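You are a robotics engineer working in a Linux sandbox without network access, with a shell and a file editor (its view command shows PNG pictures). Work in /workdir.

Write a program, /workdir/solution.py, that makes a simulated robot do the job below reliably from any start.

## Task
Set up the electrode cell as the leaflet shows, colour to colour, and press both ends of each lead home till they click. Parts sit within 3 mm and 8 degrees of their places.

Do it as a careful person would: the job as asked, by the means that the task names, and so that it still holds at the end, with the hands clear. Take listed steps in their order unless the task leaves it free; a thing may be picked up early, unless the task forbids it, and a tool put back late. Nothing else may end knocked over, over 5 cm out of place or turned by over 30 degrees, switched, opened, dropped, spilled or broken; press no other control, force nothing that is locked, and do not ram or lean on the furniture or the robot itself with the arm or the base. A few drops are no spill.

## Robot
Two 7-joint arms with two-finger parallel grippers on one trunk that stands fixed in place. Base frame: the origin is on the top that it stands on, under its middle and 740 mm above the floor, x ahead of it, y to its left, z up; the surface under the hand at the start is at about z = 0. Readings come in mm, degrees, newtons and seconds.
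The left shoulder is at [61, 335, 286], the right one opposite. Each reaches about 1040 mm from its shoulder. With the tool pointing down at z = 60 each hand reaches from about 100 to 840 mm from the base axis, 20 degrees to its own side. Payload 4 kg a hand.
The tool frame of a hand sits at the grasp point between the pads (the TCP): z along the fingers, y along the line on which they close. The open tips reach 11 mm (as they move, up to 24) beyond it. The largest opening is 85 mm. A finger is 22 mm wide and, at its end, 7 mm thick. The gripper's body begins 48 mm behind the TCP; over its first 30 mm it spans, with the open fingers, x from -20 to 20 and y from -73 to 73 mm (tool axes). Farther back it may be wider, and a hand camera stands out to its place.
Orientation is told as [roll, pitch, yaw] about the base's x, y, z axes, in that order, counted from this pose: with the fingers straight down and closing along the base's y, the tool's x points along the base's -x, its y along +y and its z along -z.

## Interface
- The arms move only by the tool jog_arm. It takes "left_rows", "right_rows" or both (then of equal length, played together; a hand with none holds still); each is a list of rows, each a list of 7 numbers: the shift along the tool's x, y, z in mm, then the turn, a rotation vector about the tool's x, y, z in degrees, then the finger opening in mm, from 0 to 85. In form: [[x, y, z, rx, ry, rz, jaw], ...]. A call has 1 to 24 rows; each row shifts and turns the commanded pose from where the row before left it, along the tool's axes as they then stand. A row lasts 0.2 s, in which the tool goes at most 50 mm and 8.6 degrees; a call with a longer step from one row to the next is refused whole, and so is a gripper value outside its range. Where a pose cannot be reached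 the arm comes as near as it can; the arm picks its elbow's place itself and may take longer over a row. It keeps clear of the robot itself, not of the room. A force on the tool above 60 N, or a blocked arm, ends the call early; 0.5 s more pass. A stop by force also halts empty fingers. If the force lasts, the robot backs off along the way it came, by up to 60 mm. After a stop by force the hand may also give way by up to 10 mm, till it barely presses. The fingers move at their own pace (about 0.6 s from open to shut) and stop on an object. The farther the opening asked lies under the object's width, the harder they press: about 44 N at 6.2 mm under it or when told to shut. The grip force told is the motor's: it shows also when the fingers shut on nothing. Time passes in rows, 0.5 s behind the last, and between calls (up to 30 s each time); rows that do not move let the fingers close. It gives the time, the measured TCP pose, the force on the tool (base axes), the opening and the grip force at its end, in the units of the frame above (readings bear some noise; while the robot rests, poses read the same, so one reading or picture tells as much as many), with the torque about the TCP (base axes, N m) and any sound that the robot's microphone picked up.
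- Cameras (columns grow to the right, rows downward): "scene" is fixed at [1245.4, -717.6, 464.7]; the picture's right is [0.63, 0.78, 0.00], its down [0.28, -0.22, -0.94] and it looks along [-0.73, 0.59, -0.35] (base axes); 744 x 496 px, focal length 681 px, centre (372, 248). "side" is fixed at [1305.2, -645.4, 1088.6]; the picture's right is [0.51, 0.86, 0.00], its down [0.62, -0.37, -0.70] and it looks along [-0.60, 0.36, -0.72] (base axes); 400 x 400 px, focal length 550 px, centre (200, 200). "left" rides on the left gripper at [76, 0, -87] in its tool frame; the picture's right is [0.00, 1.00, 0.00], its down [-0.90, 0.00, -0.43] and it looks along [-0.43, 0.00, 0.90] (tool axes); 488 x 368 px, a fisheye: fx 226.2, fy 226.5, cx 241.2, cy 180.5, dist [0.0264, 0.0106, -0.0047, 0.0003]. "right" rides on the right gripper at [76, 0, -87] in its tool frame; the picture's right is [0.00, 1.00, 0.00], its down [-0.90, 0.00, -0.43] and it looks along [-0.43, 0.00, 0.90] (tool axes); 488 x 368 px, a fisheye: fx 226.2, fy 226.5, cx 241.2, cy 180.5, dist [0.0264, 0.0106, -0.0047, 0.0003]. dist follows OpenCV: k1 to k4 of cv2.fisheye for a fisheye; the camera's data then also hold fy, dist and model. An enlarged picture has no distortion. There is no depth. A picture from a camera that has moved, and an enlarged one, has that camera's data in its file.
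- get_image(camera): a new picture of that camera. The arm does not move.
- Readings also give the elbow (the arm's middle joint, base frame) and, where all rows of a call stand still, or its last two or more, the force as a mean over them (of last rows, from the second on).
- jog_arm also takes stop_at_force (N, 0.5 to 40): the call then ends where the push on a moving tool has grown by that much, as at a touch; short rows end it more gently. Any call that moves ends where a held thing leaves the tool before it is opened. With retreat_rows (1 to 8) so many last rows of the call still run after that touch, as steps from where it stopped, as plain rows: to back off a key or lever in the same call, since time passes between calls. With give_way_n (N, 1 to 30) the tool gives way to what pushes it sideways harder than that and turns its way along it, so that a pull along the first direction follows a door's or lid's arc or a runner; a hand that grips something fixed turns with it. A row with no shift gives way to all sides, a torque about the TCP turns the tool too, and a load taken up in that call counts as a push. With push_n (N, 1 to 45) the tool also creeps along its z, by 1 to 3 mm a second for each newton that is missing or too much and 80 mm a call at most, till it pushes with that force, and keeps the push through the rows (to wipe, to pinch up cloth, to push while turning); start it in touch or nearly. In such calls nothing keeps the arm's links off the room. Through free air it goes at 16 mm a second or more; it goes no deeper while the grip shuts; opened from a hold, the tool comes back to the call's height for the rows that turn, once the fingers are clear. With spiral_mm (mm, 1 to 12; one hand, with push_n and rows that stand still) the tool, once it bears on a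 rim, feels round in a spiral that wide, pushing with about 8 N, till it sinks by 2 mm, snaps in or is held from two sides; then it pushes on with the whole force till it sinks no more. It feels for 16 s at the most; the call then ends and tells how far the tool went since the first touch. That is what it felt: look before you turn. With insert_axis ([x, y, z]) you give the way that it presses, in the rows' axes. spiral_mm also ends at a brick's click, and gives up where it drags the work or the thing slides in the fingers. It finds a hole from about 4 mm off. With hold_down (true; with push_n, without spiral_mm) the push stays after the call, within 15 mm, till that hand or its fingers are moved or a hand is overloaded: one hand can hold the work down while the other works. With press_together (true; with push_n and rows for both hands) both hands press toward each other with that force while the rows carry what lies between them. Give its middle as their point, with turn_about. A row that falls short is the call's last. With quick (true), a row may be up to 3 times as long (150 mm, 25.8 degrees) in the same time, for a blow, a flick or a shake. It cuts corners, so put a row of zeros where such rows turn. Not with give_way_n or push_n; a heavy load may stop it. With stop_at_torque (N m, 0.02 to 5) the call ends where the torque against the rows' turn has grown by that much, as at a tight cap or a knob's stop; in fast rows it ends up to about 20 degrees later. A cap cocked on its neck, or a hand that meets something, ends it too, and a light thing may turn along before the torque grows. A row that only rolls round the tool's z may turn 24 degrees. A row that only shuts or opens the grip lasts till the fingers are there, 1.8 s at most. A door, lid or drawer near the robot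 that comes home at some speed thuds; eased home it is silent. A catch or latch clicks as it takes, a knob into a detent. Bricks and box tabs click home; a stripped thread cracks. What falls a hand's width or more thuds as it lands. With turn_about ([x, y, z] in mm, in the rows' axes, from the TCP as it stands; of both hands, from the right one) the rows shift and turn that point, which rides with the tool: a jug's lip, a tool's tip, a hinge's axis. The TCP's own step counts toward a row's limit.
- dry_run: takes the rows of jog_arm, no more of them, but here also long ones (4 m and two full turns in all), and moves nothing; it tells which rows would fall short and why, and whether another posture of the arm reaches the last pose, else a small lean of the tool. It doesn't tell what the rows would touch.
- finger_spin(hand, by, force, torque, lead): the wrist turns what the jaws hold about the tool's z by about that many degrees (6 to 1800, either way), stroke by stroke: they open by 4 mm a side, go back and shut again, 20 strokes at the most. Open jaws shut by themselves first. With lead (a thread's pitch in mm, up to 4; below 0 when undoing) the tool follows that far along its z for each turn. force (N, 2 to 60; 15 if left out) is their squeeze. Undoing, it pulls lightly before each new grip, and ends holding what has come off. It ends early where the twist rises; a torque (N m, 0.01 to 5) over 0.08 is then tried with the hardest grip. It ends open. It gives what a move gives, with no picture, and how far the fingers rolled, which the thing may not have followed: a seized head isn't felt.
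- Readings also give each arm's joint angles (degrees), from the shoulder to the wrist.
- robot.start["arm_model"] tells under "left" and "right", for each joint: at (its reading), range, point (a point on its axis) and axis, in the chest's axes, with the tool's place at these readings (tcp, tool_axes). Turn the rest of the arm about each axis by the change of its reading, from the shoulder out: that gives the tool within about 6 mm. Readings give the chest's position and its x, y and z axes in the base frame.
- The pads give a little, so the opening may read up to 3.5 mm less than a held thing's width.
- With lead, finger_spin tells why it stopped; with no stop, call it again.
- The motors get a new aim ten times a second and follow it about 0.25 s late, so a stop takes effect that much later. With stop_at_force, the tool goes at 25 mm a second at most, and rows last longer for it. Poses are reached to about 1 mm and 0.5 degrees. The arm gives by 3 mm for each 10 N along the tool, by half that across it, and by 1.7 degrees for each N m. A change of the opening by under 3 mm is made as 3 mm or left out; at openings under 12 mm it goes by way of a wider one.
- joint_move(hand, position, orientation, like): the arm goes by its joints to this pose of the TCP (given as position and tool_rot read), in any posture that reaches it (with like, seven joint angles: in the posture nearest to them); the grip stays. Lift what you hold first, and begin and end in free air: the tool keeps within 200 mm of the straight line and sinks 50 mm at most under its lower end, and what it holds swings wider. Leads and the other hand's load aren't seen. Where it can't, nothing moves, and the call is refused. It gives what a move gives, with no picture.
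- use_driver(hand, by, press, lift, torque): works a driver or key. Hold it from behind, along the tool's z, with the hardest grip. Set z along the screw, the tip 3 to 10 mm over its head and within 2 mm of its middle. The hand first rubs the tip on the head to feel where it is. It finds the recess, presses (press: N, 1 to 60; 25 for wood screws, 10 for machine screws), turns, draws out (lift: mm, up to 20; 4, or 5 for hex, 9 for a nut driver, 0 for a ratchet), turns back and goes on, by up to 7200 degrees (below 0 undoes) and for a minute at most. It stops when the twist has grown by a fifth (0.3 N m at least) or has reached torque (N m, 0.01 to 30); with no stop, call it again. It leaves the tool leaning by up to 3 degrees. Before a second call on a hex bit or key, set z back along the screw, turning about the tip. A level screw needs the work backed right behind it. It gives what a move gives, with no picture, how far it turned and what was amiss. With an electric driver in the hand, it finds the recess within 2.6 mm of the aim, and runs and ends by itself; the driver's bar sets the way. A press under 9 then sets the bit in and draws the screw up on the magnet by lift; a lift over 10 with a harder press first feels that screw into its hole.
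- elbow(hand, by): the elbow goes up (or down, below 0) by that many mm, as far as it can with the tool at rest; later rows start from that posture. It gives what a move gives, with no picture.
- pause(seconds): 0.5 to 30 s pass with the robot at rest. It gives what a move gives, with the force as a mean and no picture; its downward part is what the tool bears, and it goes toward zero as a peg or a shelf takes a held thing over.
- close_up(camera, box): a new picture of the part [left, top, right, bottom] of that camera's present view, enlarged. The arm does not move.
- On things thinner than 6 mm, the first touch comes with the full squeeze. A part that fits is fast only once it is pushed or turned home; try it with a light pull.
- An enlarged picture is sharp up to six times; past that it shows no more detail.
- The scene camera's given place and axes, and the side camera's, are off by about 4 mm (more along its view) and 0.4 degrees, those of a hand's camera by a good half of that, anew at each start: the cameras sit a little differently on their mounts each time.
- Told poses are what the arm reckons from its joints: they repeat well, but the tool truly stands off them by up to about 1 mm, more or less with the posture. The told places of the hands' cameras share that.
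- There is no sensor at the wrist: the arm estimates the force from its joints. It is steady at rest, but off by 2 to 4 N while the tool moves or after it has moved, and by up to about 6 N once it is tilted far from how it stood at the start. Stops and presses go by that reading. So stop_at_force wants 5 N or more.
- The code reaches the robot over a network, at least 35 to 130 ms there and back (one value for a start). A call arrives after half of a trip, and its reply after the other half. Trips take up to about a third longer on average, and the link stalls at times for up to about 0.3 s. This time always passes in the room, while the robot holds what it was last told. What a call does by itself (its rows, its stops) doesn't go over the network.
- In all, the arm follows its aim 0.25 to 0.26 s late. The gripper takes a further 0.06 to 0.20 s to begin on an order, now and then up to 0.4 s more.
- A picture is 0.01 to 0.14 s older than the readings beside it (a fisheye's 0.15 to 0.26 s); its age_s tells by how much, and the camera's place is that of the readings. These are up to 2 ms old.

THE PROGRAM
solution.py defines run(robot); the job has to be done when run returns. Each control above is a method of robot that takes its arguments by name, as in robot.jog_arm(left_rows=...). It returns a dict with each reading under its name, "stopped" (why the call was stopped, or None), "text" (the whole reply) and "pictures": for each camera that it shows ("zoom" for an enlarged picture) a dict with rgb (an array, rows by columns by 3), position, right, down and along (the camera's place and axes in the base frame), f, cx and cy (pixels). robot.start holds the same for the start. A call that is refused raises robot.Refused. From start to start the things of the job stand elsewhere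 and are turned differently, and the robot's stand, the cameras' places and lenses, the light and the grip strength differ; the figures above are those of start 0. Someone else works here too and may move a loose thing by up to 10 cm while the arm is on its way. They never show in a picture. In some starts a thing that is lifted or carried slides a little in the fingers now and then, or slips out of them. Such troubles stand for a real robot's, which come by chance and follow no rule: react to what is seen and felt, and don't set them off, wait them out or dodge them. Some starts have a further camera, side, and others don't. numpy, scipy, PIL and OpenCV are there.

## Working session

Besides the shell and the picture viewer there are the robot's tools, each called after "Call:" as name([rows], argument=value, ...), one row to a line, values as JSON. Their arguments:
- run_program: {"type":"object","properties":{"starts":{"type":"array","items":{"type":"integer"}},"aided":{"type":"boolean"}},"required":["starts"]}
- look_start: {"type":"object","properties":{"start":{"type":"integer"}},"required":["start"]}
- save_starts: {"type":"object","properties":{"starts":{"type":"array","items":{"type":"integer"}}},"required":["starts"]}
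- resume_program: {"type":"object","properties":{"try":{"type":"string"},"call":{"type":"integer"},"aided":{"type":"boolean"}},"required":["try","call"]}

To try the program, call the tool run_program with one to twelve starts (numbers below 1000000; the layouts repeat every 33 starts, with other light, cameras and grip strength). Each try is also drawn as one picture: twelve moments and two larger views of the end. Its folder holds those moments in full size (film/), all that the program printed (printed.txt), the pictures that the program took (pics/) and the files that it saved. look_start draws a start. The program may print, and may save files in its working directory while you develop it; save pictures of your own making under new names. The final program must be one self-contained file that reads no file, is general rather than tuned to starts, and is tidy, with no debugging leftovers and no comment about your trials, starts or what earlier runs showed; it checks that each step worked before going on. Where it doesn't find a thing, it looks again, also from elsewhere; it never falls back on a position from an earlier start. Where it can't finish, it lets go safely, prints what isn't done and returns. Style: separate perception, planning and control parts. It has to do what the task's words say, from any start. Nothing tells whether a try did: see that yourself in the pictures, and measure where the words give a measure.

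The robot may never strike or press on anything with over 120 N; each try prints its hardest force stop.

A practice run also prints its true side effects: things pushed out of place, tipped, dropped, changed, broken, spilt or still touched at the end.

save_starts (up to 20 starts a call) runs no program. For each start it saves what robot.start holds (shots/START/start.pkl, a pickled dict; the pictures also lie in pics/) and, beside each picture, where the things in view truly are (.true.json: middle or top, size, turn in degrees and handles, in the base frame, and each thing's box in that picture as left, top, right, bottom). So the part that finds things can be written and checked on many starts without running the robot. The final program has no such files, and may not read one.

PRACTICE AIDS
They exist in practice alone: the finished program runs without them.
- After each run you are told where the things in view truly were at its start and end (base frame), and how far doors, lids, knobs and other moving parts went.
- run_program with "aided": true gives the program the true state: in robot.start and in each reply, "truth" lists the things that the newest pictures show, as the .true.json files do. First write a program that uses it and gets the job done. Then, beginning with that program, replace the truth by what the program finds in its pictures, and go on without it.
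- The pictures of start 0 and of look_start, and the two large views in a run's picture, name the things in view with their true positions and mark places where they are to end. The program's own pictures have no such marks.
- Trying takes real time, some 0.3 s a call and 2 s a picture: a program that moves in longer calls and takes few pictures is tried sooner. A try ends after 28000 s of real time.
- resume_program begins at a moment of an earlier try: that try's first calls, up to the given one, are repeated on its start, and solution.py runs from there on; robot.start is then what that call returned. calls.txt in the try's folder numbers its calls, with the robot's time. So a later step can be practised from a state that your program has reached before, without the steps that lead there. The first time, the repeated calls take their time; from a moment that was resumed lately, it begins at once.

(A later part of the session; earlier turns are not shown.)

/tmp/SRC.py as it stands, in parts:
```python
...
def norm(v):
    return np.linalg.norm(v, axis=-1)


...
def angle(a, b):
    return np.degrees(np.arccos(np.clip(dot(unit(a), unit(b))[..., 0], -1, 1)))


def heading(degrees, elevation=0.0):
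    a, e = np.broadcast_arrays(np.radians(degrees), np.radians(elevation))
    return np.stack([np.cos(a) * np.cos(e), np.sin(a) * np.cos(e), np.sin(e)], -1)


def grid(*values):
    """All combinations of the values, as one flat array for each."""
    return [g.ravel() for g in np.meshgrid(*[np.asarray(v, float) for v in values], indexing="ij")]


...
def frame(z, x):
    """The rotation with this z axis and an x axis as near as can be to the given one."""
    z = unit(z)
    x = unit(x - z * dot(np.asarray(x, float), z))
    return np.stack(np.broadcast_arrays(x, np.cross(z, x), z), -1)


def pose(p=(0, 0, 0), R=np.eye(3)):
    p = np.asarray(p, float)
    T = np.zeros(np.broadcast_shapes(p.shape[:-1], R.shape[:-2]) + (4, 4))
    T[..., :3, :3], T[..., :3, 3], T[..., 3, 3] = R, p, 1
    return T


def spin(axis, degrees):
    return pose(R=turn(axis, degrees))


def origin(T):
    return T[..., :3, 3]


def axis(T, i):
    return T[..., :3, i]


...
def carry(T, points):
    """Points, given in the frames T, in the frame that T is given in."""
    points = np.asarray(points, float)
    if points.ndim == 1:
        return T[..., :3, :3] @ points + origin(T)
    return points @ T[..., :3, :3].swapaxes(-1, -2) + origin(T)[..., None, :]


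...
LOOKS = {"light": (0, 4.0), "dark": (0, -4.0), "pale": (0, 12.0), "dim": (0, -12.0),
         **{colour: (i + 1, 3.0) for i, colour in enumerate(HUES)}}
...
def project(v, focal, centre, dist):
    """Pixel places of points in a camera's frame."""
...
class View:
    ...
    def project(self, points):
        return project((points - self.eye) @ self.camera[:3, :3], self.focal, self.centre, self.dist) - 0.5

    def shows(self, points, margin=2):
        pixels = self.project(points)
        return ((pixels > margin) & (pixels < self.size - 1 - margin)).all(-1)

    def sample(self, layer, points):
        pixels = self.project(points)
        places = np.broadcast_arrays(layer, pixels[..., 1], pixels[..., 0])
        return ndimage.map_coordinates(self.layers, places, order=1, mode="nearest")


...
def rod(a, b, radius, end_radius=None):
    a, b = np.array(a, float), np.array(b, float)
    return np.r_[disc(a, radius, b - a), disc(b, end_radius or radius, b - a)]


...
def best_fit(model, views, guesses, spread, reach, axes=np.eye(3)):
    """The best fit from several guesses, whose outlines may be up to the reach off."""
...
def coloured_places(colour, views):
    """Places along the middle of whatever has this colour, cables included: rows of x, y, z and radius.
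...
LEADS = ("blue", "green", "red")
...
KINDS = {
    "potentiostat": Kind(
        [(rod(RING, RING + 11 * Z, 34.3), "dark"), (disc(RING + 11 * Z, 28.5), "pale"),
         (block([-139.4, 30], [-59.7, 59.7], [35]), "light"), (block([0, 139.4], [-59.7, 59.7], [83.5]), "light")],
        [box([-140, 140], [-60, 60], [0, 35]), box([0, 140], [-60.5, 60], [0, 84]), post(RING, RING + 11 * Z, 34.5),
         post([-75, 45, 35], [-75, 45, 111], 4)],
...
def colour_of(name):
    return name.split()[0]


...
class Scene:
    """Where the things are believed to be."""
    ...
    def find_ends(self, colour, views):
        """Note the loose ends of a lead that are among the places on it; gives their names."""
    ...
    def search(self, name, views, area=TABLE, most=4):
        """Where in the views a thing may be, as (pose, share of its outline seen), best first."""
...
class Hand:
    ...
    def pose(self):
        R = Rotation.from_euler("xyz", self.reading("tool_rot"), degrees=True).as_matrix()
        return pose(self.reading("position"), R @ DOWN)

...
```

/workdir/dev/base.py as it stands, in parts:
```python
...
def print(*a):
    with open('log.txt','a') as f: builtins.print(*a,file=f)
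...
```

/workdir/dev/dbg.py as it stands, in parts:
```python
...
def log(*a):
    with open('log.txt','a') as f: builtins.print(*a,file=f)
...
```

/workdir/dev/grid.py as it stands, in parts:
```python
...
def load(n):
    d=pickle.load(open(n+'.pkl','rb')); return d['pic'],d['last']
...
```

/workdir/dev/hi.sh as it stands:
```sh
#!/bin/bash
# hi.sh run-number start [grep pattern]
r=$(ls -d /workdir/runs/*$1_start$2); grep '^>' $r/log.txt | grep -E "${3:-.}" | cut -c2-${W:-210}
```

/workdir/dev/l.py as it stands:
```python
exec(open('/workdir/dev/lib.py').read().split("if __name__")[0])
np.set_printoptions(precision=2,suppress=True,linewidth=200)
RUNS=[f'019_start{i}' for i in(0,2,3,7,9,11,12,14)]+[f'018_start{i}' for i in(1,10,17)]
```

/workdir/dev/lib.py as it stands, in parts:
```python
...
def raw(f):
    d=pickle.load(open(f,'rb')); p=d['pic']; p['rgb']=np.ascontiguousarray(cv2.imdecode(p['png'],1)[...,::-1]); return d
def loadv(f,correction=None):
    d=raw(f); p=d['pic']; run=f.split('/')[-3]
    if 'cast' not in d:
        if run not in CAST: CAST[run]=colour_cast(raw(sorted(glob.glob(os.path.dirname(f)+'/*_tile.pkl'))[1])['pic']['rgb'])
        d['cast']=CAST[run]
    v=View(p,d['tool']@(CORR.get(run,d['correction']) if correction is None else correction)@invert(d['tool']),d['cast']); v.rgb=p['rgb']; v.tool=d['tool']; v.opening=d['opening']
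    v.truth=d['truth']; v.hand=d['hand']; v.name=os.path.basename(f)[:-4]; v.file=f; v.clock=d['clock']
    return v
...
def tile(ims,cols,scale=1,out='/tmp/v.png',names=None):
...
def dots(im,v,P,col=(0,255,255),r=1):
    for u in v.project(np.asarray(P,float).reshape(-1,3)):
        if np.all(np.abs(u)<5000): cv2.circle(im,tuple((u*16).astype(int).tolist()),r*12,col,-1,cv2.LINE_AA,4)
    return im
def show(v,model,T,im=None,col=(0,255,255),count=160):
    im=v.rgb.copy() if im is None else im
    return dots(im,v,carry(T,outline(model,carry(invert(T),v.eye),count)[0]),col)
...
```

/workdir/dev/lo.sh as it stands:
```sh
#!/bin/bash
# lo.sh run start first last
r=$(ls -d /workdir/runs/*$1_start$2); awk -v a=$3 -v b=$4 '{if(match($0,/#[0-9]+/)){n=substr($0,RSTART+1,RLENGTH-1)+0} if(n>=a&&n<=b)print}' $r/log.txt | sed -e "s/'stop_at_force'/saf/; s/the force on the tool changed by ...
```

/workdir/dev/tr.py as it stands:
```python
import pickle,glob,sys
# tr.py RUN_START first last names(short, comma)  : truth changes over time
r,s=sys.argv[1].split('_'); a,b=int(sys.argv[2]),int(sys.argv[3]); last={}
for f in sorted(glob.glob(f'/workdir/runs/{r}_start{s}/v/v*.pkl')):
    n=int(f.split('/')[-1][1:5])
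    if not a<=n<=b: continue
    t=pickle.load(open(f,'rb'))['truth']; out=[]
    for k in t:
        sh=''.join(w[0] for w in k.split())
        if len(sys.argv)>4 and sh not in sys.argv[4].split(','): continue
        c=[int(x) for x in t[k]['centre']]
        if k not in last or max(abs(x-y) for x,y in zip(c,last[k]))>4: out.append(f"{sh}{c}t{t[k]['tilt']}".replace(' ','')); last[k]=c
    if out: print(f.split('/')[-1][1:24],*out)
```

```bash
cd /workdir; for n in 500 800 916; do dev/lo.sh 031 14 $((n-12)) $n | grep -v '^>  *share' | tail -9 | cut -c1-200; echo; done; python dev/tr.py 031_14 440 963 gp,gc,bp,bc,rp,rc,p,ge,cl | cut -c1-150 | awk 'NR<22'
```

```text
  #495 t703.2 r5 [588.1, -327.7, 52.0] [0, 45, 76] F [-0.7, -1.0, 0.6] o 22.0 {saf: 6.0} 
  #496 t704.6 r4 [585.3, -338.8, 40.3] [0, 44, 76] F [-0.6, -1.5, 0.4] o 22.0 {saf: 6.0} 
  #497 t706.9 r8 [580.8, -352.7, 26.4] [0, 44, 76] F [-1.5, -2.4, 0.6] o 21.6 {saf: 6.0} 
  #498 t708.1 r1 [580.9, -352.7, 26.6] [0, 44, 76] F [-1.2, -2.2, 1.2] o 14.8  
  #499 t710.1 r7 [581.2, -352.5, 62.5] [0, 44, 76] F [-3.4, -1.9, -0.3] o 14.8 {saf: 12} 
> #499 take blue connector  
  #500 t711.4 r24 [580.8, -351.4, 194.6] [0, 44, 76] F [-1.3, -1.5, 0.5] o 5.6  ['heard: thud', 'STOP 4 (right hand): the held thing left the tool; the commanded pose is now the measured one']
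> #500 lay_out blue connector TROUBLE the arm was stopped on its way true#500 [532, -344, 8] y133 t90
>#500 attempt blue connector TROUBLE the arm was stopped on its way true#500 [532, -344, 8] y133 t90

  #795 t1100.4 r5 [643.8, -309.3, 61.1] [0, -14, -139] F [-2.4, -0.7, 0.8] o 22.0 {saf: 6.0} 
  #796 t1101.8 r4 [639.7, -312.3, 46.8] [0, -15, -139] F [-1.1, -0.7, 0.1] o 22.0 {saf: 6.0} 
  #797 t1104.2 r9 [636.1, -315.4, 28.3] [0, -15, -138] F [-3.5, 0.0, 0.6] o 22.0 {saf: 6.0} 
  #798 t1105.3 r1 [636.1, -315.3, 28.1] [0, -15, -138] F [-3.5, 0.1, 0.6] o 15.2  
  #799 t1107.5 r7 [635.9, -315.6, 63.4] [0, -15, -138] F [-1.4, -2.3, 0.4] o 15.2 {saf: 12} 
> #799 take red connector  
  #800 t1109.2 r17 [635.2, -316.1, 208.5] [0, -14, -138] F [-2.3, -0.4, 0.6] o 4.0  ['STOP 5 (right hand): the held thing left the tool; the commanded pose is now the measured one']
> #800 lay_out red connector TROUBLE the arm was stopped on its way true#800 [530, -366, 7] y11 t90
>#800 attempt red connector TROUBLE the arm was stopped on its way true#800 [530, -366, 7] y11 t90

  #911 t1298.3 r5 [637.0, -330.7, 58.5] [0, 36, 92] F [-2.4, 0.2, 1.4] o 22.0 {saf: 6.0} 
  #912 t1299.7 r4 [637.2, -339.9, 45.8] [0, 37, 93] F [-1.0, 0.0, 2.1] o 22.0 {saf: 6.0} 
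  #913 t1302.1 r9 [639.3, -351.3, 27.3] [0, 37, 93] F [-0.9, -2.5, -0.1] o 22.0 {saf: 6.0} 
  #914 t1303.1 r1 [639.5, -351.6, 28.1] [0, 37, 93] F [-1.4, -2.3, 0.9] o 15.2  
  #915 t1305.0 r7 [638.9, -351.1, 63.5] [0, 37, 93] F [-1.4, -0.6, -0.2] o 15.2 {saf: 12} 
> #915 take blue connector  
  #916 t1306.8 r24 [640.4, -345.4, 214.0] [4, 36, 101] F [-2.7, -2.0, 1.7] o 4.0  ['heard: thud', 'STOP 6 (right hand): the held thing left the tool; the commanded pose is now the measured one']
> #916 lay_out blue connector TROUBLE the arm was stopped on its way true#916 [640, -372, 13] y-170 t68
>#916 attempt blue connector TROUBLE the arm was stopped on its way true#916 [640, -372, 13] y-170 t68

0454_check-green-connec gc[455,-118,65]t0 cl[454,-106,98]t0 ge[440,-131,106]t0 gc[437,-132,147]t0 gp[393,-266,6]t90 rc[830,-13,7]t90 rp[840,-179,6]t90
0484_inspect_end-blue-c rc[761,-22,7]t90 rp[833,-179,6]t90 bc[577,-356,8]t90 bp[742,-86,6]t90
0503_inspect_end-red-co bc[532,-344,8]t90
0535_inspect_end-red-co rc[638,-311,7]t90 rp[817,-193,6]t90 bp[737,-85,6]t90
0581_sw.pkl rc[643,-247,586]t179 rp[626,-310,198]t14
0583_sw.pkl rc[532,-372,580]t179 rp[581,-351,196]t25
0586_sw.pkl rc[533,-371,479]t179 rp[526,-402,88]t14
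0589_in_hand-red-connec rc[469,-129,170]t179 rp[491,-350,6]t90
0592_in_hand-red-connec rc[469,-128,175]t177
0748_check-red-connecto rc[646,-307,7]t90 rp[495,-363,6]t90
0784_inspect_end-red-co rc[638,-310,8]t90
0803_check-blue-connect rc[530,-366,7]t90
0844_attempt-blue-conne bc[626,-275,8]t90 bp[741,-104,6]t90
0873_inspect_end-blue-c bc[637,-358,7]t90
0900_inspect_end-blue-c rc[539,-368,7]t90
0919_check-blue-connect rc[546,-368,7]t90 bc[659,-386,7]t90
0957_inspect_end-blue-c rc[539,-368,7]t90 bc[647,-363,7]t90 bp[742,-114,6]t90
```

```bash
cd /workdir; W=170 dev/hi.sh 031 14 'red conn|ends' | awk '/#50[0-9] /{f=1} /#589/{f=0} f' | grep -v 'take\|put_down\|fetch red connector  $'; ls runs/031_start14/v | awk '/v05[3-7]/' | tr '\n' ' '; cat dev/ov.py | head -20
```

```text
v0535_inspect_end-red-connector.pkl v0538_inspect_end-red-connector.pkl v0541_inspect_end-red-connector.pkl v0546_refine-red-connector.pkl v0562_inspect_end-red-connector.pkl v0565_inspect_end-red-connector.pkl v0568_inspect_end-red-connector.pkl v0573_refine-red-connector.pkl # ov.py cols scale run:tag,tag ... : pictures with the believed models drawn in
exec(open('/workdir/dev/l.py').read())
def overlay(f,draw=True):
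    v=loadv(f); d=raw(f); im=v.rgb.copy(); P=dict(d['poses']); nm=v.name.split('-',1)[1].replace('-',' ') if '-' in v.name else ''
    if d.get('held') is not None and draw:
        miss=[n for n in SEATS if n not in P and n not in d['seated']]
        n=nm if nm in miss else miss[0] if miss else None
        if n: show(v,KINDS[n].model,d['tool']@d['held'],im,(255,0,255),60)
    for n,T in P.items():
        if draw and n!='leaflet' and v.shows(carry(T,KINDS[n].model[0][0])).any(): show(v,KINDS[n].model,T,im,(0,255,255),60 if KINDS[n].size<50 else 200)
    return cv2.resize(im,None,fx=480/max(im.shape),fy=480/max(im.shape),interpolation=cv2.INTER_AREA),f.split('start')[1].split('/')[0]+' '+v.name
def files(specs):
    F=[]
    for a in specs:
        r,tags=a.split(':'); r=r.replace('_','_start')
        for t in tags.split(','): F+=sorted(glob.glob(f'/workdir/runs/*{r}/v/v*{t}*.pkl'))
    return F
if __name__=='__main__':
    R=[overlay(f,not os.environ.get('RAW')) for f in files(sys.argv[3:])]
    tile([r[0] for r in R],int(sys.argv[1]),float(sys.argv[2]),names=[r[1] for r in R])
```

```bash
cd /workdir; W=170 dev/hi.sh 031 14 . | awk '/#5[4-7][0-9] /' | grep -E 'inspect_end|plan_'; grep -E '^>.*ends' runs/031_start14/log.txt | sed -n 6,9p; python - <<'E'
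exec(open('/workdir/dev/l.py').read())
F=[glob.glob(f'/workdir/runs/031_start14/v/v0{n}*')[0] for n in (562,565,568,573,589)]
T=raw(F[3])['poses']['red connector']; ims=[]
for f in F:
    v=loadv(f); P=T if '589' not in f else v.tool@raw(f)['held']; im=v.rgb.copy(); dots(im,v,carry(P,[[17,0,6]]),(0,255,255),2)
    c=v.project(origin(P)); h=int(v.focal[0]*30/norm(origin(P)-v.eye)); x,y=c.astype(int)
    ims.append(cv2.resize(cv2.getRectSubPix(im,(2*h,2*h),(float(x),float(y))),(260,260),interpolation=cv2.INTER_CUBIC))
tile(ims,5)
E
```

```text
 #541 inspect_end red connector = True [ 641.1 -311.7    5.8]z[-0.55, -0.82, 0.14]y-37.3 d[ 1.8  1.8 -2.5] true#541 [638, -311, 7] y152 t90 
 #541 plan_install red connector = Plan(9.5 tilt -75 G[-8.5 19.2 -4.9] to [ 470.2 -128.1  147.9]z[0.0, -0.0, 1.0]y175.3) 
 #541 plan_fetch red connector = Plan(4.8 tilt -90 G[ -8.9  20.1 -10.5] to [ 639.7 -313.2    7.5]z[-0.55, -0.83, 0.0]y-33.6) 
 #568 inspect_end red connector = True [ 643.5 -312.     6.6]z[-0.52, -0.85, -0.04]y-30.3 d[ 3.   1.1 -4.4] true#568 [641, -310, 7] y153 t90 
 #568 plan_install red connector = Plan(8.7 tilt -30 G[-6.  14.9 11.3] to [ 470.2 -128.1  147.9]z[0.0, -0.0, 1.0]y-29.7) 
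>      ends ['red connector']  [62, 0, 212]
>      ends ['red connector']  [172, 0, 208]
>      ends ['red connector']  [209, 0, 202]
>      ends ['red connector']  [177, 0, 195]
```

View /tmp/v.png

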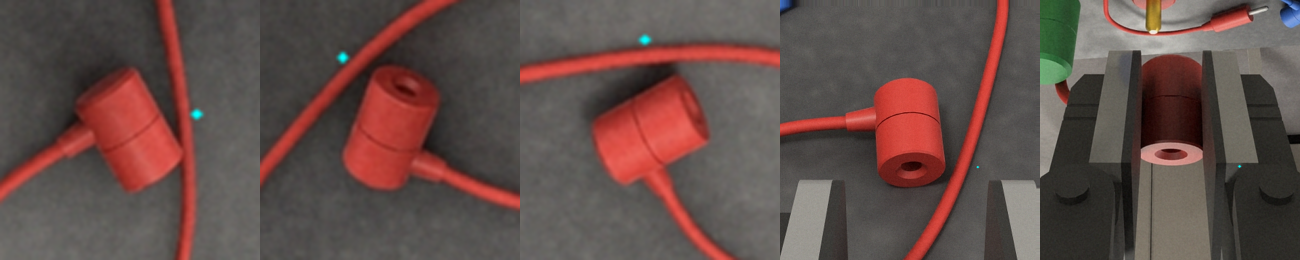

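```bash
cd /workdir; cat dev/t18.py; cat > dev/t19.py <<'E'
exec(open('/workdir/dev/l.py').read())
F=[glob.glob(f'/workdir/runs/031_start14/v/v0{n}*')[0] for n in (562,565,568)]
V=[loadv(f) for f in F]; d=raw(F[-1]); S=Scene(-1); S.poses=dict(d['poses']); S.seated=d['seated']
S.cables={c:coloured_places(c,V) for c in LEADS}
_ft=find_tail
def find_tail(body,c,views):
    r=_ft(body,c,views); print('body',origin(body),axis(body,2),'margin',r[1],axis(r[0],0)); return r
print(S.find_ends('red',V),S.doubtful); T=S.poses['red connector']; ims=[]
for v in V:
    im=show(v,KINDS['red connector'].model,T,count=40); dots(im,v,carry(T,[[17,0,6],[12,0,6]]),(255,255,0),1)
    c=v.project(origin(T)); h=int(v.focal[0]*30/norm(origin(T)-v.eye)); x,y=c.astype(int)
    ims.append(cv2.resize(cv2.getRectSubPix(im,(2*h,2*h),(float(x),float(y))),(300,300),interpolation=cv2.INTER_CUBIC))
tile(ims,5); print(d['truth']['red connector'])
E
python dev/t19.py
```

```text
exec(open('/workdir/dev/l.py').read())
# t18.py run dump numbers (last of three views): find ends again and plan
run=glob.glob(f'/workdir/runs/*{sys.argv[1].replace("_","_start")}')[0]; st=pickle.load(open(run+'/v/start.pk','rb'))
for n in sys.argv[2:]:
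    F=[f for f in sorted(glob.glob(run+'/v/v*inspect_end*')) if int(os.path.basename(f)[1:5])<=int(n)][-3:]; V=[loadv(f) for f in F]; d=raw(F[-1]); name=V[0].name.split('-',1)[1].replace('-',' ')
    S=Scene(-1 if V[0].hand=='right' else 1); S.poses.update(d['poses']); S.seated=set(d['seated'])
    for v in V: v.screen.solids=S.solids(["potentiostat", "holder", "leaflet", "glass", "lid"])+placed(v.tool,[FINGERS])
    t=time.time(); S.cables={c:coloured_places(c,V) for c in LEADS}; f=S.find_ends(colour_of(name),V); print(n,name,f,S.doubtful,f'{time.time()-t:.1f}s',end=' ')
    arm=Arm(st['arm_model'][V[0].hand],pose(st['chest position'],np.array(st['chest axes']).T))
    if name in f:
        p=plan_install(arm,S,name); print(origin(S.poses[name]),f'{p.cost:.1f} {plan_fetch(arm,S,name).cost:.1f} {plan_hoist(arm,S,name,S.cord(name,V)).cost:.1f}',end='')
        if p.cost<np.inf and 'conn' in name: print([origin(T).round() for T,q in plan_layout(arm,S,name,p.goal@p.grasp,p.place_posture)],end='')
    print()
body [ 643.49 -311.96    6.59] [0.52 0.85 0.04] margin 0.088393986 [ 0.8  -0.47 -0.37]
['red connector'] set()
{'name': 'red connector', 'centre': [641.0, -310.0, 7.0], 'size': [22.0, 15.0, 21.0], 'yaw': 153.0, 'tilt': 90, 'foot_top_z': [-1.0, 16.0], 'n': 568}
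```

View /tmp/v.png

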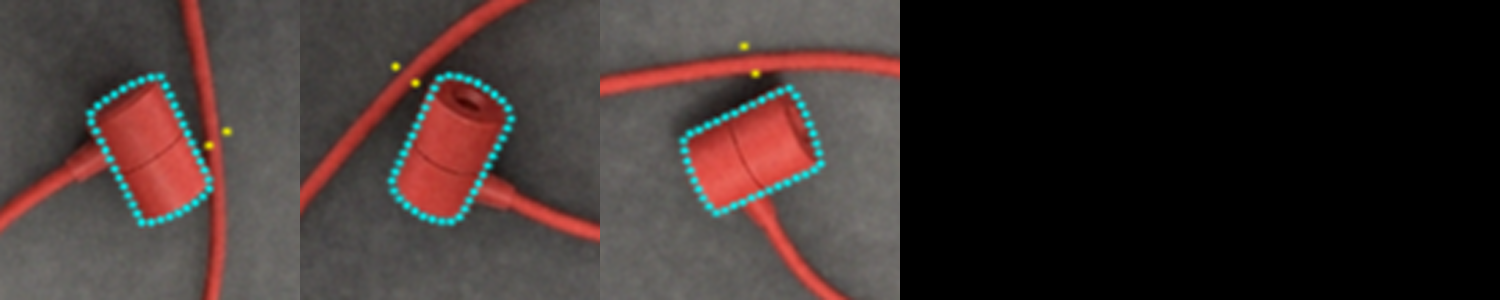

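```bash
cd /workdir; cat > dev/t20.py <<'E'
exec(open('/workdir/dev/l.py').read())
# collect (views, body, truth yaw) for connectors
out=[]
for run in sorted(glob.glob('/workdir/runs/0[123]*')):
    F=sorted(glob.glob(run+'/v/v*inspect_end-*connector*')); num=lambda f:int(os.path.basename(f)[1:5]); i=0
    while i+2<len(F):
        G=F[i:i+3]
        if num(G[2])-num(G[0])>12: i+=1; continue
        i+=3
        try: V=[loadv(f) for f in G]
        except Exception as e: break
        d=raw(G[-1]); name=V[0].name.split('-',1)[1].replace('-',' '); t=d['truth'].get(name)
        if not t or t['n']<num(G[0]) or not 0<t['centre'][2]<30 or not all(v.shows(np.array(t['centre'])) for v in V): continue
        att=frame(heading(np.arange(0,180,30)),Z)
        T,s=best_fit(KINDS[name].model,V,pose(np.array(t['centre'])-3.5*heading(t['yaw']),att),(4,4,4,20,20,20),6)
        if s>0.4: out.append((G,name,T,t))
pickle.dump(out,open('/tmp/tails.pk','wb')); print(len(out))
E
python dev/t20.py; cat > dev/t21.py <<'E'
exec(open('/workdir/dev/l.py').read())
D=pickle.load(open('/tmp/tails.pk','rb'))
def scores(body,colour,views,z,al,rad):
    flip, roll = grid([0, 180], np.arange(0, 360, 6)); poses = body @ spin(X, flip) @ spin(Z, roll)
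    along, around = grid(al, np.arange(0, 360, 45))
    tail = carry(poses, z * Z + along[:, None] * X + heading(around)[:, [2, 0, 1]] * rad(along[:, None])); score=0
    for view in views:
        free = np.ones(view.size[::-1], np.uint8)
        cv2.fillConvexPoly(free, cv2.convexHull(np.int32(view.project(carry(body, rod(-11 * Z, 11 * Z, 8))))), 0)
        x, y = np.moveaxis(np.clip(view.project(tail), 0, view.size - 1).astype(int), -1, 0)
        score = score + (free[y, x] * (2 * view.sample(LOOKS[colour][0], tail) - 1)).mean(1) / len(views)
    b=score.argmax(); return poses[b],score[b],score[flip!=flip[b]].max()
for G,name,T,t in D:
    V=[loadv(f) for f in G]; s=''
    for z,al,rad in[(6,np.arange(8.,15),lambda a:3.3-a/10),(5,np.arange(8.,15),lambda a:3.3-a/10),(5,np.arange(8.,19),lambda a:1.2+0*a),(6,np.arange(8.,19),lambda a:1.2+0*a),(4,np.arange(8.,19),lambda a:1.2+0*a)]:
        P,a,b=scores(T,colour_of(name),V,z,al,rad); e=angle(axis(P,0)*[1,1,0],heading(t['yaw']))
        s+=f"|{a:5.2f}{b:5.2f}{'X' if e>60 else ' '}"
    print(G[0].split('/')[3][:3],G[0].split('start')[1].split('/')[0].ljust(2),G[0].split('/')[-1][1:5],f'{axis(P,0)[2]:4.1f}',s)
E
python dev/t21.py
```

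```text
91
028 12 0480 -0.9 | 0.06 0.00 | 0.09 0.00 | 0.04 0.00 | 0.07 0.00 | 0.02 0.00 
028 12 0508 -0.3 | 0.63 0.00 | 0.76 0.01 | 0.84 0.00 | 0.79 0.00 | 0.79 0.00 
029 12 0480 -1.0 | 0.08 0.00 | 0.11 0.00 | 0.05 0.00 | 0.07 0.00 | 0.01 0.00 
029 12 0508 -0.3 | 0.63 0.00 | 0.73 0.01 | 0.79 0.01 | 0.78 0.01 | 0.74 0.00 
029 12 0535  0.1 | 0.50 0.00 | 0.76 0.00 | 0.86 0.02 | 0.63 0.00 | 0.87 0.06 
030 12 0266 -0.1 | 0.71 0.01 | 0.87 0.01 | 0.90 0.01 | 0.87 0.01 | 0.79 0.01 
030 12 0302  0.7 | 0.24 0.01 | 0.29 0.01 | 0.35 0.00 | 0.40-0.01 | 0.23 0.00 
030 12 0328  0.6 | 0.20 0.00 | 0.29 0.00 | 0.43-0.00 | 0.30-0.01 | 0.48 0.00 
030 12 0355 -0.0 | 0.58 0.00 | 0.79 0.00 | 0.87-0.01 | 0.76-0.02 | 0.88 0.00 
030 12 0391  0.3 | 0.41 0.00 | 0.72 0.00 | 0.85 0.00 | 0.63 0.00 | 0.75 0.00 
030 12 0452 -0.2 | 0.58 0.01 | 0.74 0.01 | 0.80 0.00 | 0.54 0.01 | 0.84 0.01 
030 12 0478 -0.2 | 0.59 0.00 | 0.79 0.00 | 0.85 0.00 | 0.72-0.00 | 0.87 0.00 
030 12 0505 -0.2 | 0.64 0.11 | 0.78 0.14 | 0.86 0.21 | 0.78 0.21 | 0.85 0.21 
030 12 0541  0.2 | 0.65 0.03 | 0.84 0.04 | 0.90 0.18 | 0.77 0.13 | 0.90 0.21 
030 12 0573  0.2 | 0.68 0.00 | 0.88 0.00 | 0.91 0.00 | 0.84 0.00 | 0.82 0.00 
030 12 0599  0.1 | 0.63 0.03 | 0.83 0.06 | 0.88 0.19 | 0.72 0.14 | 0.89 0.22 
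030 12 0631  0.4 | 0.69 0.02 | 0.81 0.02 | 0.88 0.01 | 0.83-0.02 | 0.86 0.02 
030 12 0667  1.0 | 0.14 0.03 | 0.14 0.03 | 0.28 0.02 | 0.31 0.02 | 0.13 0.02 
030 12 0706  0.6 | 0.07 0.00X| 0.03 0.01X| 0.11 0.08 | 0.10 0.05 | 0.13 0.03 
030 12 0741  0.7 | 0.17 0.00 | 0.27 0.01 | 0.34-0.01 | 0.27-0.01 | 0.33 0.01 
030 12 0754  0.9 | 0.38 0.00 | 0.48 0.00 | 0.52 0.00 | 0.52 0.00 | 0.40 0.00 
030 12 0829 -0.5 | 0.11 0.00 | 0.26 0.00 | 0.02 0.00 | 0.00 0.00 | 0.02 0.01 
030 12 0838 -0.5 | 0.15 0.00 | 0.32 0.00 | 0.14 0.00 | 0.04-0.01 | 0.13 0.07 
030 12 0905  0.2 | 0.44 0.00 | 0.70 0.01 | 0.79 0.01 | 0.51 0.00 | 0.81 0.01 
030 12 0931  0.2 | 0.59 0.01 | 0.79 0.03 | 0.87 0.12 | 0.74 0.05 | 0.84 0.18 
030 12 0957  0.1 | 0.53 0.00 | 0.75 0.00 | 0.85 0.00 | 0.67 0.00 | 0.80 0.00 
030 12 0990  0.2 | 0.59-0.00 | 0.75 0.01 | 0.84-0.04 | 0.73-0.04 | 0.84-0.04 
030 12 1028  0.5 | 0.43 0.00 | 0.46 0.00 | 0.64 0.00 | 0.59 0.00 | 0.53 0.00 
030 12 1054  0.2 | 0.55 0.00 | 0.77 0.00 | 0.86 0.00 | 0.75 0.00 | 0.81 0.00 
030 12 1081  0.2 | 0.57 0.00 | 0.78 0.00 | 0.87 0.00 | 0.73 0.00 | 0.85 0.03 
030 12 1108  0.1 | 0.56 0.00 | 0.76 0.00 | 0.85 0.00 | 0.76 0.00 | 0.78 0.02 
030 12 1144 -0.2 | 0.43 0.00 | 0.57 0.00 | 0.75 0.00 | 0.56 0.00 | 0.73 0.00 
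030 12 1176  1.0 | 0.09 0.00 | 0.04 0.00 | 0.13 0.00 | 0.21 0.00 | 0.10 0.00 
030 12 1202  0.9 | 0.00 0.00 | 0.00 0.00 | 0.09 0.00 | 0.01 0.00 | 0.14 0.00 
030 12 1265  1.0 | 0.15 0.03 | 0.09 0.02 | 0.19 0.02 | 0.22 0.01 | 0.12 0.02 
030 12 1297  0.9 | 0.24 0.02X| 0.17 0.05X| 0.23 0.16X| 0.29 0.09X| 0.19 0.19X
030 12 1329  1.0 | 0.02 0.00X| 0.01 0.00 | 0.00 0.00X| 0.01 0.00 | 0.00 0.00 
030 12 1365  0.6 | 0.23 0.00 | 0.39 0.00 | 0.56 0.00 | 0.41-0.00 | 0.58 0.00 
030 12 1397  0.8 | 0.09 0.00X| 0.07 0.00X| 0.19 0.01X| 0.20 0.00X| 0.16 0.02X
030 12 1429  0.8 | 0.09 0.07 | 0.10 0.04 | 0.15 0.12 | 0.19 0.14 | 0.10 0.09 
030 12 1461  0.5 | 0.34 0.01 | 0.49 0.01 | 0.63 0.00 | 0.56-0.00 | 0.54 0.00 
030 12 1487  0.9 | 0.24 0.18 | 0.20 0.18 | 0.32 0.11 | 0.37 0.10 | 0.21 0.10 
030 12 1519  0.1 | 0.52 0.00 | 0.74 0.00 | 0.81 0.00 | 0.67 0.00 | 0.81 0.01 
030 12 1551  0.3 | 0.56 0.00 | 0.78 0.00 | 0.83 0.00 | 0.60-0.02 | 0.87 0.00 
030 12 1577 -0.2 | 0.46 0.00 | 0.67 0.00 | 0.77 0.00 | 0.50 0.00 | 0.83 0.00 
030 12 1615 -0.2 | 0.72 0.00 | 0.64 0.00 | 0.71 0.00 | 0.69 0.00 | 0.77-0.00 
030 12 1641 -0.2 | 0.71 0.00 | 0.63 0.00 | 0.71 0.00 | 0.69 0.00 | 0.77 0.00 
030 12 1667 -0.3 | 0.52-0.02 | 0.63-0.02 | 0.76-0.08 | 0.70-0.08 | 0.69-0.08 
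030 12 1694 -0.3 | 0.52-0.01 | 0.66-0.01 | 0.77-0.08 | 0.69-0.08 | 0.73-0.07 
030 12 1721 -0.4 | 0.46-0.02 | 0.64-0.01 | 0.77-0.08 | 0.64-0.09 | 0.74-0.08 
030 12 1760  0.6 | 0.28 0.01 | 0.34 0.01 | 0.43 0.01 | 0.40 0.00 | 0.37 0.02 
030 12 1793  0.6 | 0.39 0.00 | 0.42 0.01 | 0.54 0.00 | 0.53 0.00 | 0.45 0.01 
030 12 1819  0.2 | 0.67 0.02 | 0.78 0.02 | 0.85 0.05 | 0.79 0.07 | 0.83 0.06 
030 12 1851  0.4 | 0.49 0.01 | 0.53 0.03 | 0.61 0.01 | 0.61 0.00 | 0.52 0.02 
030 12 1860  0.3 | 0.34 0.08 | 0.38 0.04 | 0.54 0.13 | 0.47 0.13 | 0.50 0.11 
030 12 1898  0.4 | 0.71 0.01 | 0.83 0.00 | 0.90-0.00 | 0.86-0.01 | 0.87 0.00 
030 12 1930  0.2 | 0.53 0.32 | 0.71 0.36 | 0.82 0.24 | 0.76 0.26 | 0.82 0.23 
030 12 1939  0.3 | 0.66 0.01 | 0.79 0.01 | 0.88 0.02 | 0.79 0.06 | 0.88 0.01 
030 12 1972  0.4 | 0.74 0.02 | 0.83 0.02 | 0.86 0.03 | 0.86 0.06 | 0.83 0.01 
030 12 1998  0.2 | 0.47 0.31 | 0.69 0.41 | 0.80 0.38 | 0.69 0.30 | 0.84 0.47 
031 14 0307  0.1 | 0.50 0.00 | 0.78 0.00 | 0.90 0.00 | 0.69 0.00 | 0.76 0.00 
031 14 0334  0.5 | 0.53 0.02 | 0.72 0.02 | 0.83 0.01 | 0.74 0.02 | 0.68 0.00 
031 14 0457  0.0 | 0.46-0.06 | 0.58-0.02 | 0.82-0.14 | 0.68-0.16 | 0.83-0.13 
031 14 0484  0.0 | 0.65 0.01 | 0.79 0.04 | 0.89 0.09 | 0.71 0.06 | 0.91 0.09 
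031 14 0503  0.0 | 0.74 0.00 | 0.84 0.03 | 0.92 0.16 | 0.86 0.10 | 0.92 0.21 
031 14 0535 -0.1 | 0.58 0.42X| 0.64 0.56 | 0.61 0.45 | 0.46 0.32X| 0.86 0.43 
031 14 0562 -0.1 | 0.53 0.51X| 0.72 0.41 | 0.80 0.41 | 0.60 0.44 | 0.88 0.33 
031 14 0757  0.0 | 0.58 0.04 | 0.80 0.10 | 0.83 0.19 | 0.57 0.14 | 0.90 0.19 
031 14 0784 -0.1 | 0.78 0.00 | 0.87 0.00 | 0.90 0.00 | 0.86 0.00 | 0.84 0.00 
031 14 0815  0.1 | 0.50 0.00 | 0.71 0.01 | 0.82 0.06 | 0.56 0.02 | 0.91 0.14 
031 14 0847  0.1 | 0.71 0.00 | 0.86 0.01 | 0.91 0.09 | 0.85 0.03 | 0.85 0.13 
031 14 0873 -0.1 | 0.54 0.00 | 0.84 0.00 | 0.92 0.00 | 0.77-0.01 | 0.86 0.00 
031 14 0900 -0.1 | 0.60 0.00 | 0.82 0.00 | 0.89 0.00 | 0.79 0.00 | 0.83 0.03 
031 14 0931 -0.0 | 0.52 0.00 | 0.69 0.01 | 0.81 0.01 | 0.71 0.00 | 0.75 0.01 
031 14 0957 -0.2 | 0.54 0.00 | 0.75 0.00 | 0.82-0.00 | 0.59-0.01 | 0.90 0.00 
031 5  0361  0.1 | 0.66 0.00 | 0.80 0.00 | 0.87 0.00 | 0.84 0.00 | 0.77 0.00 
031 5  0387  0.5 | 0.61 0.00 | 0.72 0.00 | 0.77 0.00 | 0.79 0.00 | 0.65 0.02 
031 5  0419  0.6 | 0.62 0.00 | 0.69 0.00 | 0.73 0.01 | 0.80 0.00 | 0.50 0.06 
031 5  0477 -0.0 | 0.66 0.00 | 0.79 0.01 | 0.87 0.02 | 0.74 0.00 | 0.85 0.02 
031 8  0321  0.0 | 0.78 0.00 | 0.81 0.00 | 0.89 0.00 | 0.87-0.00 | 0.85 0.00 
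031 8  0347  0.0 | 0.66 0.01 | 0.82 0.02 | 0.89 0.03 | 0.75 0.01 | 0.87 0.03 
031 8  0396  0.3 | 0.47 0.41 | 0.74 0.34 | 0.86 0.58 | 0.62 0.55 | 0.88 0.51 
031 8  0425  0.0 | 0.58 0.00 | 0.75 0.00 | 0.87 0.00 | 0.74 0.00 | 0.83 0.00 
031 8  0451 -0.1 | 0.65 0.00 | 0.78 0.00 | 0.87 0.00 | 0.79 0.00 | 0.75 0.00 
031 8  0595  0.0 | 0.71 0.02 | 0.80 0.03 | 0.86 0.16 | 0.78 0.12 | 0.86 0.20 
031 8  0622 -0.1 | 0.60 0.00 | 0.77 0.01 | 0.86 0.00 | 0.66 0.00 | 0.89 0.02 
031 8  0705  0.4 | 0.62 0.03 | 0.79 0.23 | 0.87 0.40 | 0.80 0.38 | 0.86 0.36 
031 8  0731  0.5 | 0.59 0.01 | 0.68 0.01 | 0.79 0.04 | 0.69 0.01 | 0.79 0.09 
031 8  0757  0.3 | 0.53 0.02 | 0.77 0.06 | 0.84 0.19 | 0.61 0.16 | 0.89 0.20 
031 8  0784  0.3 | 0.56 0.00 | 0.81 0.00 | 0.89 0.00 | 0.65 0.00 | 0.92 0.00 
031 8  0811  0.2 | 0.53 0.00 | 0.79 0.00 | 0.84 0.00 | 0.60 0.00 | 0.91 0.00 
```

```bash
cd /workdir; dev/lo.sh 031 5 247 258 | grep -v 'share' | cut -c1-210; echo; dev/lo.sh 031 8 157 176 | grep -v 'joint\|t2[5-9][0-9].* l[0-9][0-9] ' | cut -c1-200; W=150 dev/hi.sh 031 8 'yellow' | tail -8
```

```text
>  #247 in_hand red electrode = [ 1.5 -0.4 22.1]z[-0.49, 0.0, -0.87]y33.2 
>   #249 refine lid = True [ 454.8 -117.    87. ]z[0.01, 0.0, 1.0]y-0.4 d[-0.6 -0.2  0. ] true#249 [454, -105, 98] y0 t0 
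>  #249 misaim red electrode = [-0.6 -0.2  0. ] 
  #250 t350.6 r2 [470.0, -138.9, 197.2] [1, -30, 99] F [0.4, -0.3, 1.2] o 12.2 {saf: 6.0} 
  #251 t351.6 r2 [468.8, -140.5, 189.3] [0, -29, 99] F [1.0, 0.6, 1.6] o 12.2 {saf: 6.0} 
  #252 t356.9 r24 [470.4, -139.6, 143.9] [1, -30, 99] F [1.0, -1.3, 2.9] o 12.2 {saf: 6.0} 
  #253 t358.2 r2 [470.1, -139.6, 143.9] [1, -30, 99] F [0.2, -0.4, 1.5] o 12.2 {saf: 6.0} ["STOP 2 (right hand): the force on the tool changed by as much as was asked; the commanded pose now lies on the row's l
  #254 t358.9 r1 [470.1, -139.4, 146.1] [1, -30, 99] F [1.0, 0.1, 1.0] o 12.2  
  #255 t361.9 r12 [470.9, -137.5, 205.5] [0, -30, 100] F [1.0, -0.1, -0.4] o 12.2  
> #255 insert red electrode TROUBLE the red electrode doesn't go in true#255 [469, -127, 167] y-110 t0
  #256 t362.7 r1 [470.5, -138.8, 205.3] [0, -30, 100] F [0.9, 0.0, -0.5] o 12.2  
>  #258 in_hand red electrode = [ 1.7 -1.  22.2]z[-0.49, 0.01, -0.87]y33.0 

>  #157 in_hand yellow electrode = [ 0.1  0.7 21.6]z[0.26, 0.0, -0.96]y164.3 
>      share 0.42
>   #159 refine lid = True [543.6 118.4  87. ]z[0.0, -0.01, 1.0]y179.9 d[0.  0.1 0. ] true#159 [544, 106, 98] y180 t0 
>  #159 misaim yellow electrode = [0.  0.1 0. ] 
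  #160 t227.2 l2 [552.6, 102.5, 198.3] [-1, 15, -175] F [-1.0, -0.1, 3.7] o 11.7 {saf: 6.0} 
  #161 t228.1 l2 [551.6, 105.2, 190.2] [0, 15, -175] F [0.3, -1.3, 4.0] o 11.7 {saf: 6.0} 
  #162 t233.5 l24 [552.2, 105.6, 144.0] [0, 15, -175] F [0.5, -0.9, 6.9] o 11.7 {saf: 6.0} 
  #163 t234.8 l2 [552.4, 105.0, 144.0] [0, 15, -175] F [-1.3, 1.1, 4.8] o 11.7 {saf: 6.0} ["STOP 2 (left hand): the force on the tool changed by as much as was asked; the commanded pose now lies on th
  #164 t235.6 l1 [552.0, 105.2, 146.1] [0, 15, -175] F [-0.4, 0.0, 2.7] o 11.7  
  #165 t237.0 l1 [552.0, 105.2, 146.0] [0, 15, -175] F [-0.6, 0.1, 2.5] o 17.6  
  #166 t238.2 l3 [546.6, 104.1, 165.4] [0, 15, -175] F [0.1, -0.5, 2.5] o 17.6  
  #167 t238.9 l1 [538.9, 103.6, 194.1] [0, 15, -175] F [0.6, 0.2, 2.1] o 17.6  
>  #167 let_go yellow electrode  [557.8 105.1 125.3]z[0.0, -0.01, 1.0]y-160.0  true#167 [558, 105, 107] y-161 t0 
> #167 insert yellow electrode = False 
  #168 t241.2 l8 [495.1, 88.8, 208.2] [-31, 13, 139] F [1.4, 1.1, 3.7] o 17.6  
>      share 0.39
  #171 t246.6 l18 [510.3, 106.2, 218.1] [25, -1, -113] F [1.0, -0.2, 3.8] o 17.6  
>      share 0.40
  #174 t249.3 l5 [557.4, 111.3, 228.8] [2, -13, -124] F [-1.4, -0.3, 1.8] o 17.6  
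>      share 0.41
> #176 check yellow electrode = False [557.8 105.1 125.3]z[0.0, -0.01, 1.0]y-160.0  true#176 [558, 105, 107] y-161 t0 
>#176 attempt yellow electrode TROUBLE the yellow electrode isn't in its seat true#176 [558, 105, 107] y-161 t0
 #176 check yellow electrode = False [557.8 105.1 125.3]z[0.0, -0.01, 1.0]y-160.0  true#176 [558, 105, 107] y-161 t0 
#176 attempt yellow electrode TROUBLE the yellow electrode isn't in its seat true#176 [558, 105, 107] y-161 t0
 #191 check yellow electrode = False [557.8 105.1 125.3]z[0.0, -0.01, 1.0]y-160.0  true#191 [558, 105, 107] y-161 t0 
 #197 inspect yellow electrode = False [557.8 105.1 125.3]z[0.0, -0.01, 1.0]y-160.0  true#197 [558, 105, 107] y-161 t0 
 #221 inspect yellow electrode = False 
#233 attempt yellow electrode TROUBLE the yellow electrode isn't found true#233 [558, 105, 107] y-161 t0
 #242 check yellow electrode = True [556.4 105.2 122.9]z[-0.01, -0.0, 1.0]y179.9  true#242 [558, 105, 107] y-161 t0 
#242 attempt yellow electrode  
```

```bash
cd /workdir; python - <<'E'
import glob,re,collections
D=collections.defaultdict(list)
for f in sorted(glob.glob('/workdir/runs/0[23]*/log.txt')+glob.glob('/workdir/runs/019*/log.txt')):
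    sh=[]
    for l in open(f):
        if not l.startswith('>'): continue
        m=re.search(r'share ([\d.]+)',l)
        if m: sh.append(float(m[1])); continue
        m=re.search(r'#\d+ (check|in_hand|refine|inspect) ([a-z ]+?) = (\S)',l)
        if m and sh: D[m[1],m[2].split()[-1] if 'yellow' not in m[2] else 'yellow',m[3] if m[1]!='in_hand' else ''].append(sh[-1] if m[3]!='F' else max(sh))
        sh=[]
for k in sorted(D):
    v=sorted(D[k]); print(*k,len(v),v[:5],v[len(v)//2],v[-4:])
E
```

```text
check connector F 40 [0.08, 0.1, 0.1, 0.1, 0.1] 0.14 [0.16, 0.16, 0.16, 0.16]
check connector T 13 [0.57, 0.67, 0.68, 0.71, 0.71] 0.72 [0.73, 0.73, 0.73, 0.73]
check electrode F 1 [0.02] 0.02 [0.02]
check electrode T 17 [0.49, 0.5, 0.52, 0.53, 0.54] 0.57 [0.63, 0.64, 0.7, 0.73]
check glass F 1 [0.46] 0.46 [0.46]
check glass T 17 [0.67, 0.73, 0.73, 0.74, 0.75] 0.84 [0.89, 0.89, 0.93, 0.93]
check lid F 1 [0.05] 0.05 [0.05]
check lid T 6 [0.53, 0.58, 0.66, 0.72, 0.73] 0.72 [0.66, 0.72, 0.73, 0.74]
check magnet F 69 [0.09, 0.09, 0.1, 0.37, 0.38] 0.82 [0.98, 0.99, 0.99, 0.99]
check magnet T 6 [0.76, 0.83, 0.89, 0.91, 0.93] 0.91 [0.89, 0.91, 0.93, 0.98]
check plug F 5 [0.04, 0.04, 0.05, 0.06, 0.12] 0.05 [0.04, 0.05, 0.06, 0.12]
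check plug T 5 [0.45, 0.52, 0.57, 0.57, 0.58] 0.57 [0.52, 0.57, 0.57, 0.58]
check yellow F 2 [0.41, 0.41] 0.41 [0.41, 0.41]
check yellow T 6 [0.44, 0.44, 0.46, 0.46, 0.46] 0.46 [0.46, 0.46, 0.46, 0.47]
in_hand connector  32 [0.29, 0.35, 0.38, 0.43, 0.43] 0.56 [0.71, 0.76, 0.77, 0.79]
in_hand electrode  32 [0.48, 0.52, 0.53, 0.53, 0.54] 0.64 [0.68, 0.69, 0.69, 0.7]
in_hand glass  23 [0.09, 0.17, 0.32, 0.47, 0.48] 0.57 [0.64, 0.65, 0.73, 0.73]
in_hand lid  10 [0.25, 0.41, 0.46, 0.47, 0.49] 0.51 [0.51, 0.52, 0.59, 0.66]
in_hand magnet  37 [0.22, 0.25, 0.3, 0.33, 0.33] 0.38 [0.5, 0.53, 0.55, 0.57]
in_hand plug  13 [0.29, 0.34, 0.36, 0.38, 0.39] 0.48 [0.58, 0.6, 0.62, 0.66]
in_hand yellow  10 [0.47, 0.49, 0.5, 0.52, 0.52] 0.53 [0.57, 0.68, 0.69, 0.71]
inspect connector F 14 [0.21, 0.21, 0.28, 0.3, 0.41] 0.62 [0.7, 0.71, 0.73, 0.74]
inspect connector T 25 [0.69, 0.7, 0.7, 0.72, 0.72] 0.76 [0.79, 0.8, 0.81, 0.83]
inspect electrode T 2 [0.69, 0.78] 0.78 [0.69, 0.78]
inspect glass T 23 [0.58, 0.58, 0.63, 0.64, 0.68] 0.74 [0.8, 0.8, 0.82, 0.83]
inspect holder F 7 [0.4, 0.41, 0.41, 0.41, 0.41] 0.41 [0.41, 0.41, 0.42, 0.42]
inspect holder T 25 [0.35, 0.4, 0.42, 0.42, 0.42] 0.43 [0.45, 0.45, 0.49, 0.49]
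inspect lid T 11 [0.49, 0.68, 0.68, 0.68, 0.7] 0.72 [0.73, 0.78, 0.79, 0.82]
inspect magnet F 273 [0.01, 0.02, 0.02, 0.02, 0.02] 0.2 [0.43, 0.55, 0.57, 0.58]
inspect magnet T 35 [0.56, 0.59, 0.6, 0.61, 0.61] 0.74 [0.79, 0.79, 0.8, 0.81]
inspect plug F 6 [0.31, 0.32, 0.32, 0.37, 0.37] 0.37 [0.32, 0.37, 0.37, 0.39]
inspect plug T 22 [0.44, 0.45, 0.52, 0.53, 0.55] 0.62 [0.66, 0.67, 0.67, 0.69]
inspect potentiostat F 2 [0.41, 0.7] 0.7 [0.41, 0.7]
inspect potentiostat T 45 [0.43, 0.44, 0.44, 0.48, 0.49] 0.71 [0.77, 0.79, 0.79, 0.79]
inspect yellow F 2 [0.13, 0.34] 0.34 [0.13, 0.34]
refine connector T 89 [0.42, 0.5, 0.53, 0.55, 0.55] 0.78 [0.84, 0.85, 0.85, 0.87]
refine electrode F 3 [0.07, 0.1, 0.17] 0.1 [0.07, 0.1, 0.17]
refine electrode T 47 [0.26, 0.31, 0.38, 0.4, 0.41] 0.77 [0.84, 0.85, 0.85, 0.85]
refine glass F 2 [0.07, 0.23] 0.23 [0.07, 0.23]
refine glass T 22 [0.73, 0.74, 0.76, 0.77, 0.77] 0.81 [0.84, 0.84, 0.85, 0.86]
refine lid F 2 [0.23, 0.23] 0.23 [0.23, 0.23]
refine lid T 51 [0.36, 0.38, 0.38, 0.42, 0.44] 0.55 [0.69, 0.72, 0.72, 0.77]
refine magnet F 1 [0.03] 0.03 [0.03]
refine magnet T 33 [0.49, 0.55, 0.57, 0.6, 0.67] 0.71 [0.74, 0.74, 0.75, 0.77]
refine plug F 2 [0.13, 0.13] 0.13 [0.13, 0.13]
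refine plug T 19 [0.33, 0.34, 0.4, 0.42, 0.53] 0.62 [0.67, 0.67, 0.69, 0.7]
refine potentiostat F 9 [0.16, 0.17, 0.17, 0.18, 0.19] 0.19 [0.2, 0.21, 0.21, 0.23]
refine potentiostat T 3 [0.3, 0.46, 0.46] 0.46 [0.3, 0.46, 0.46]
refine yellow T 10 [0.6, 0.63, 0.63, 0.63, 0.7] 0.7 [0.71, 0.72, 0.72, 0.72]
```

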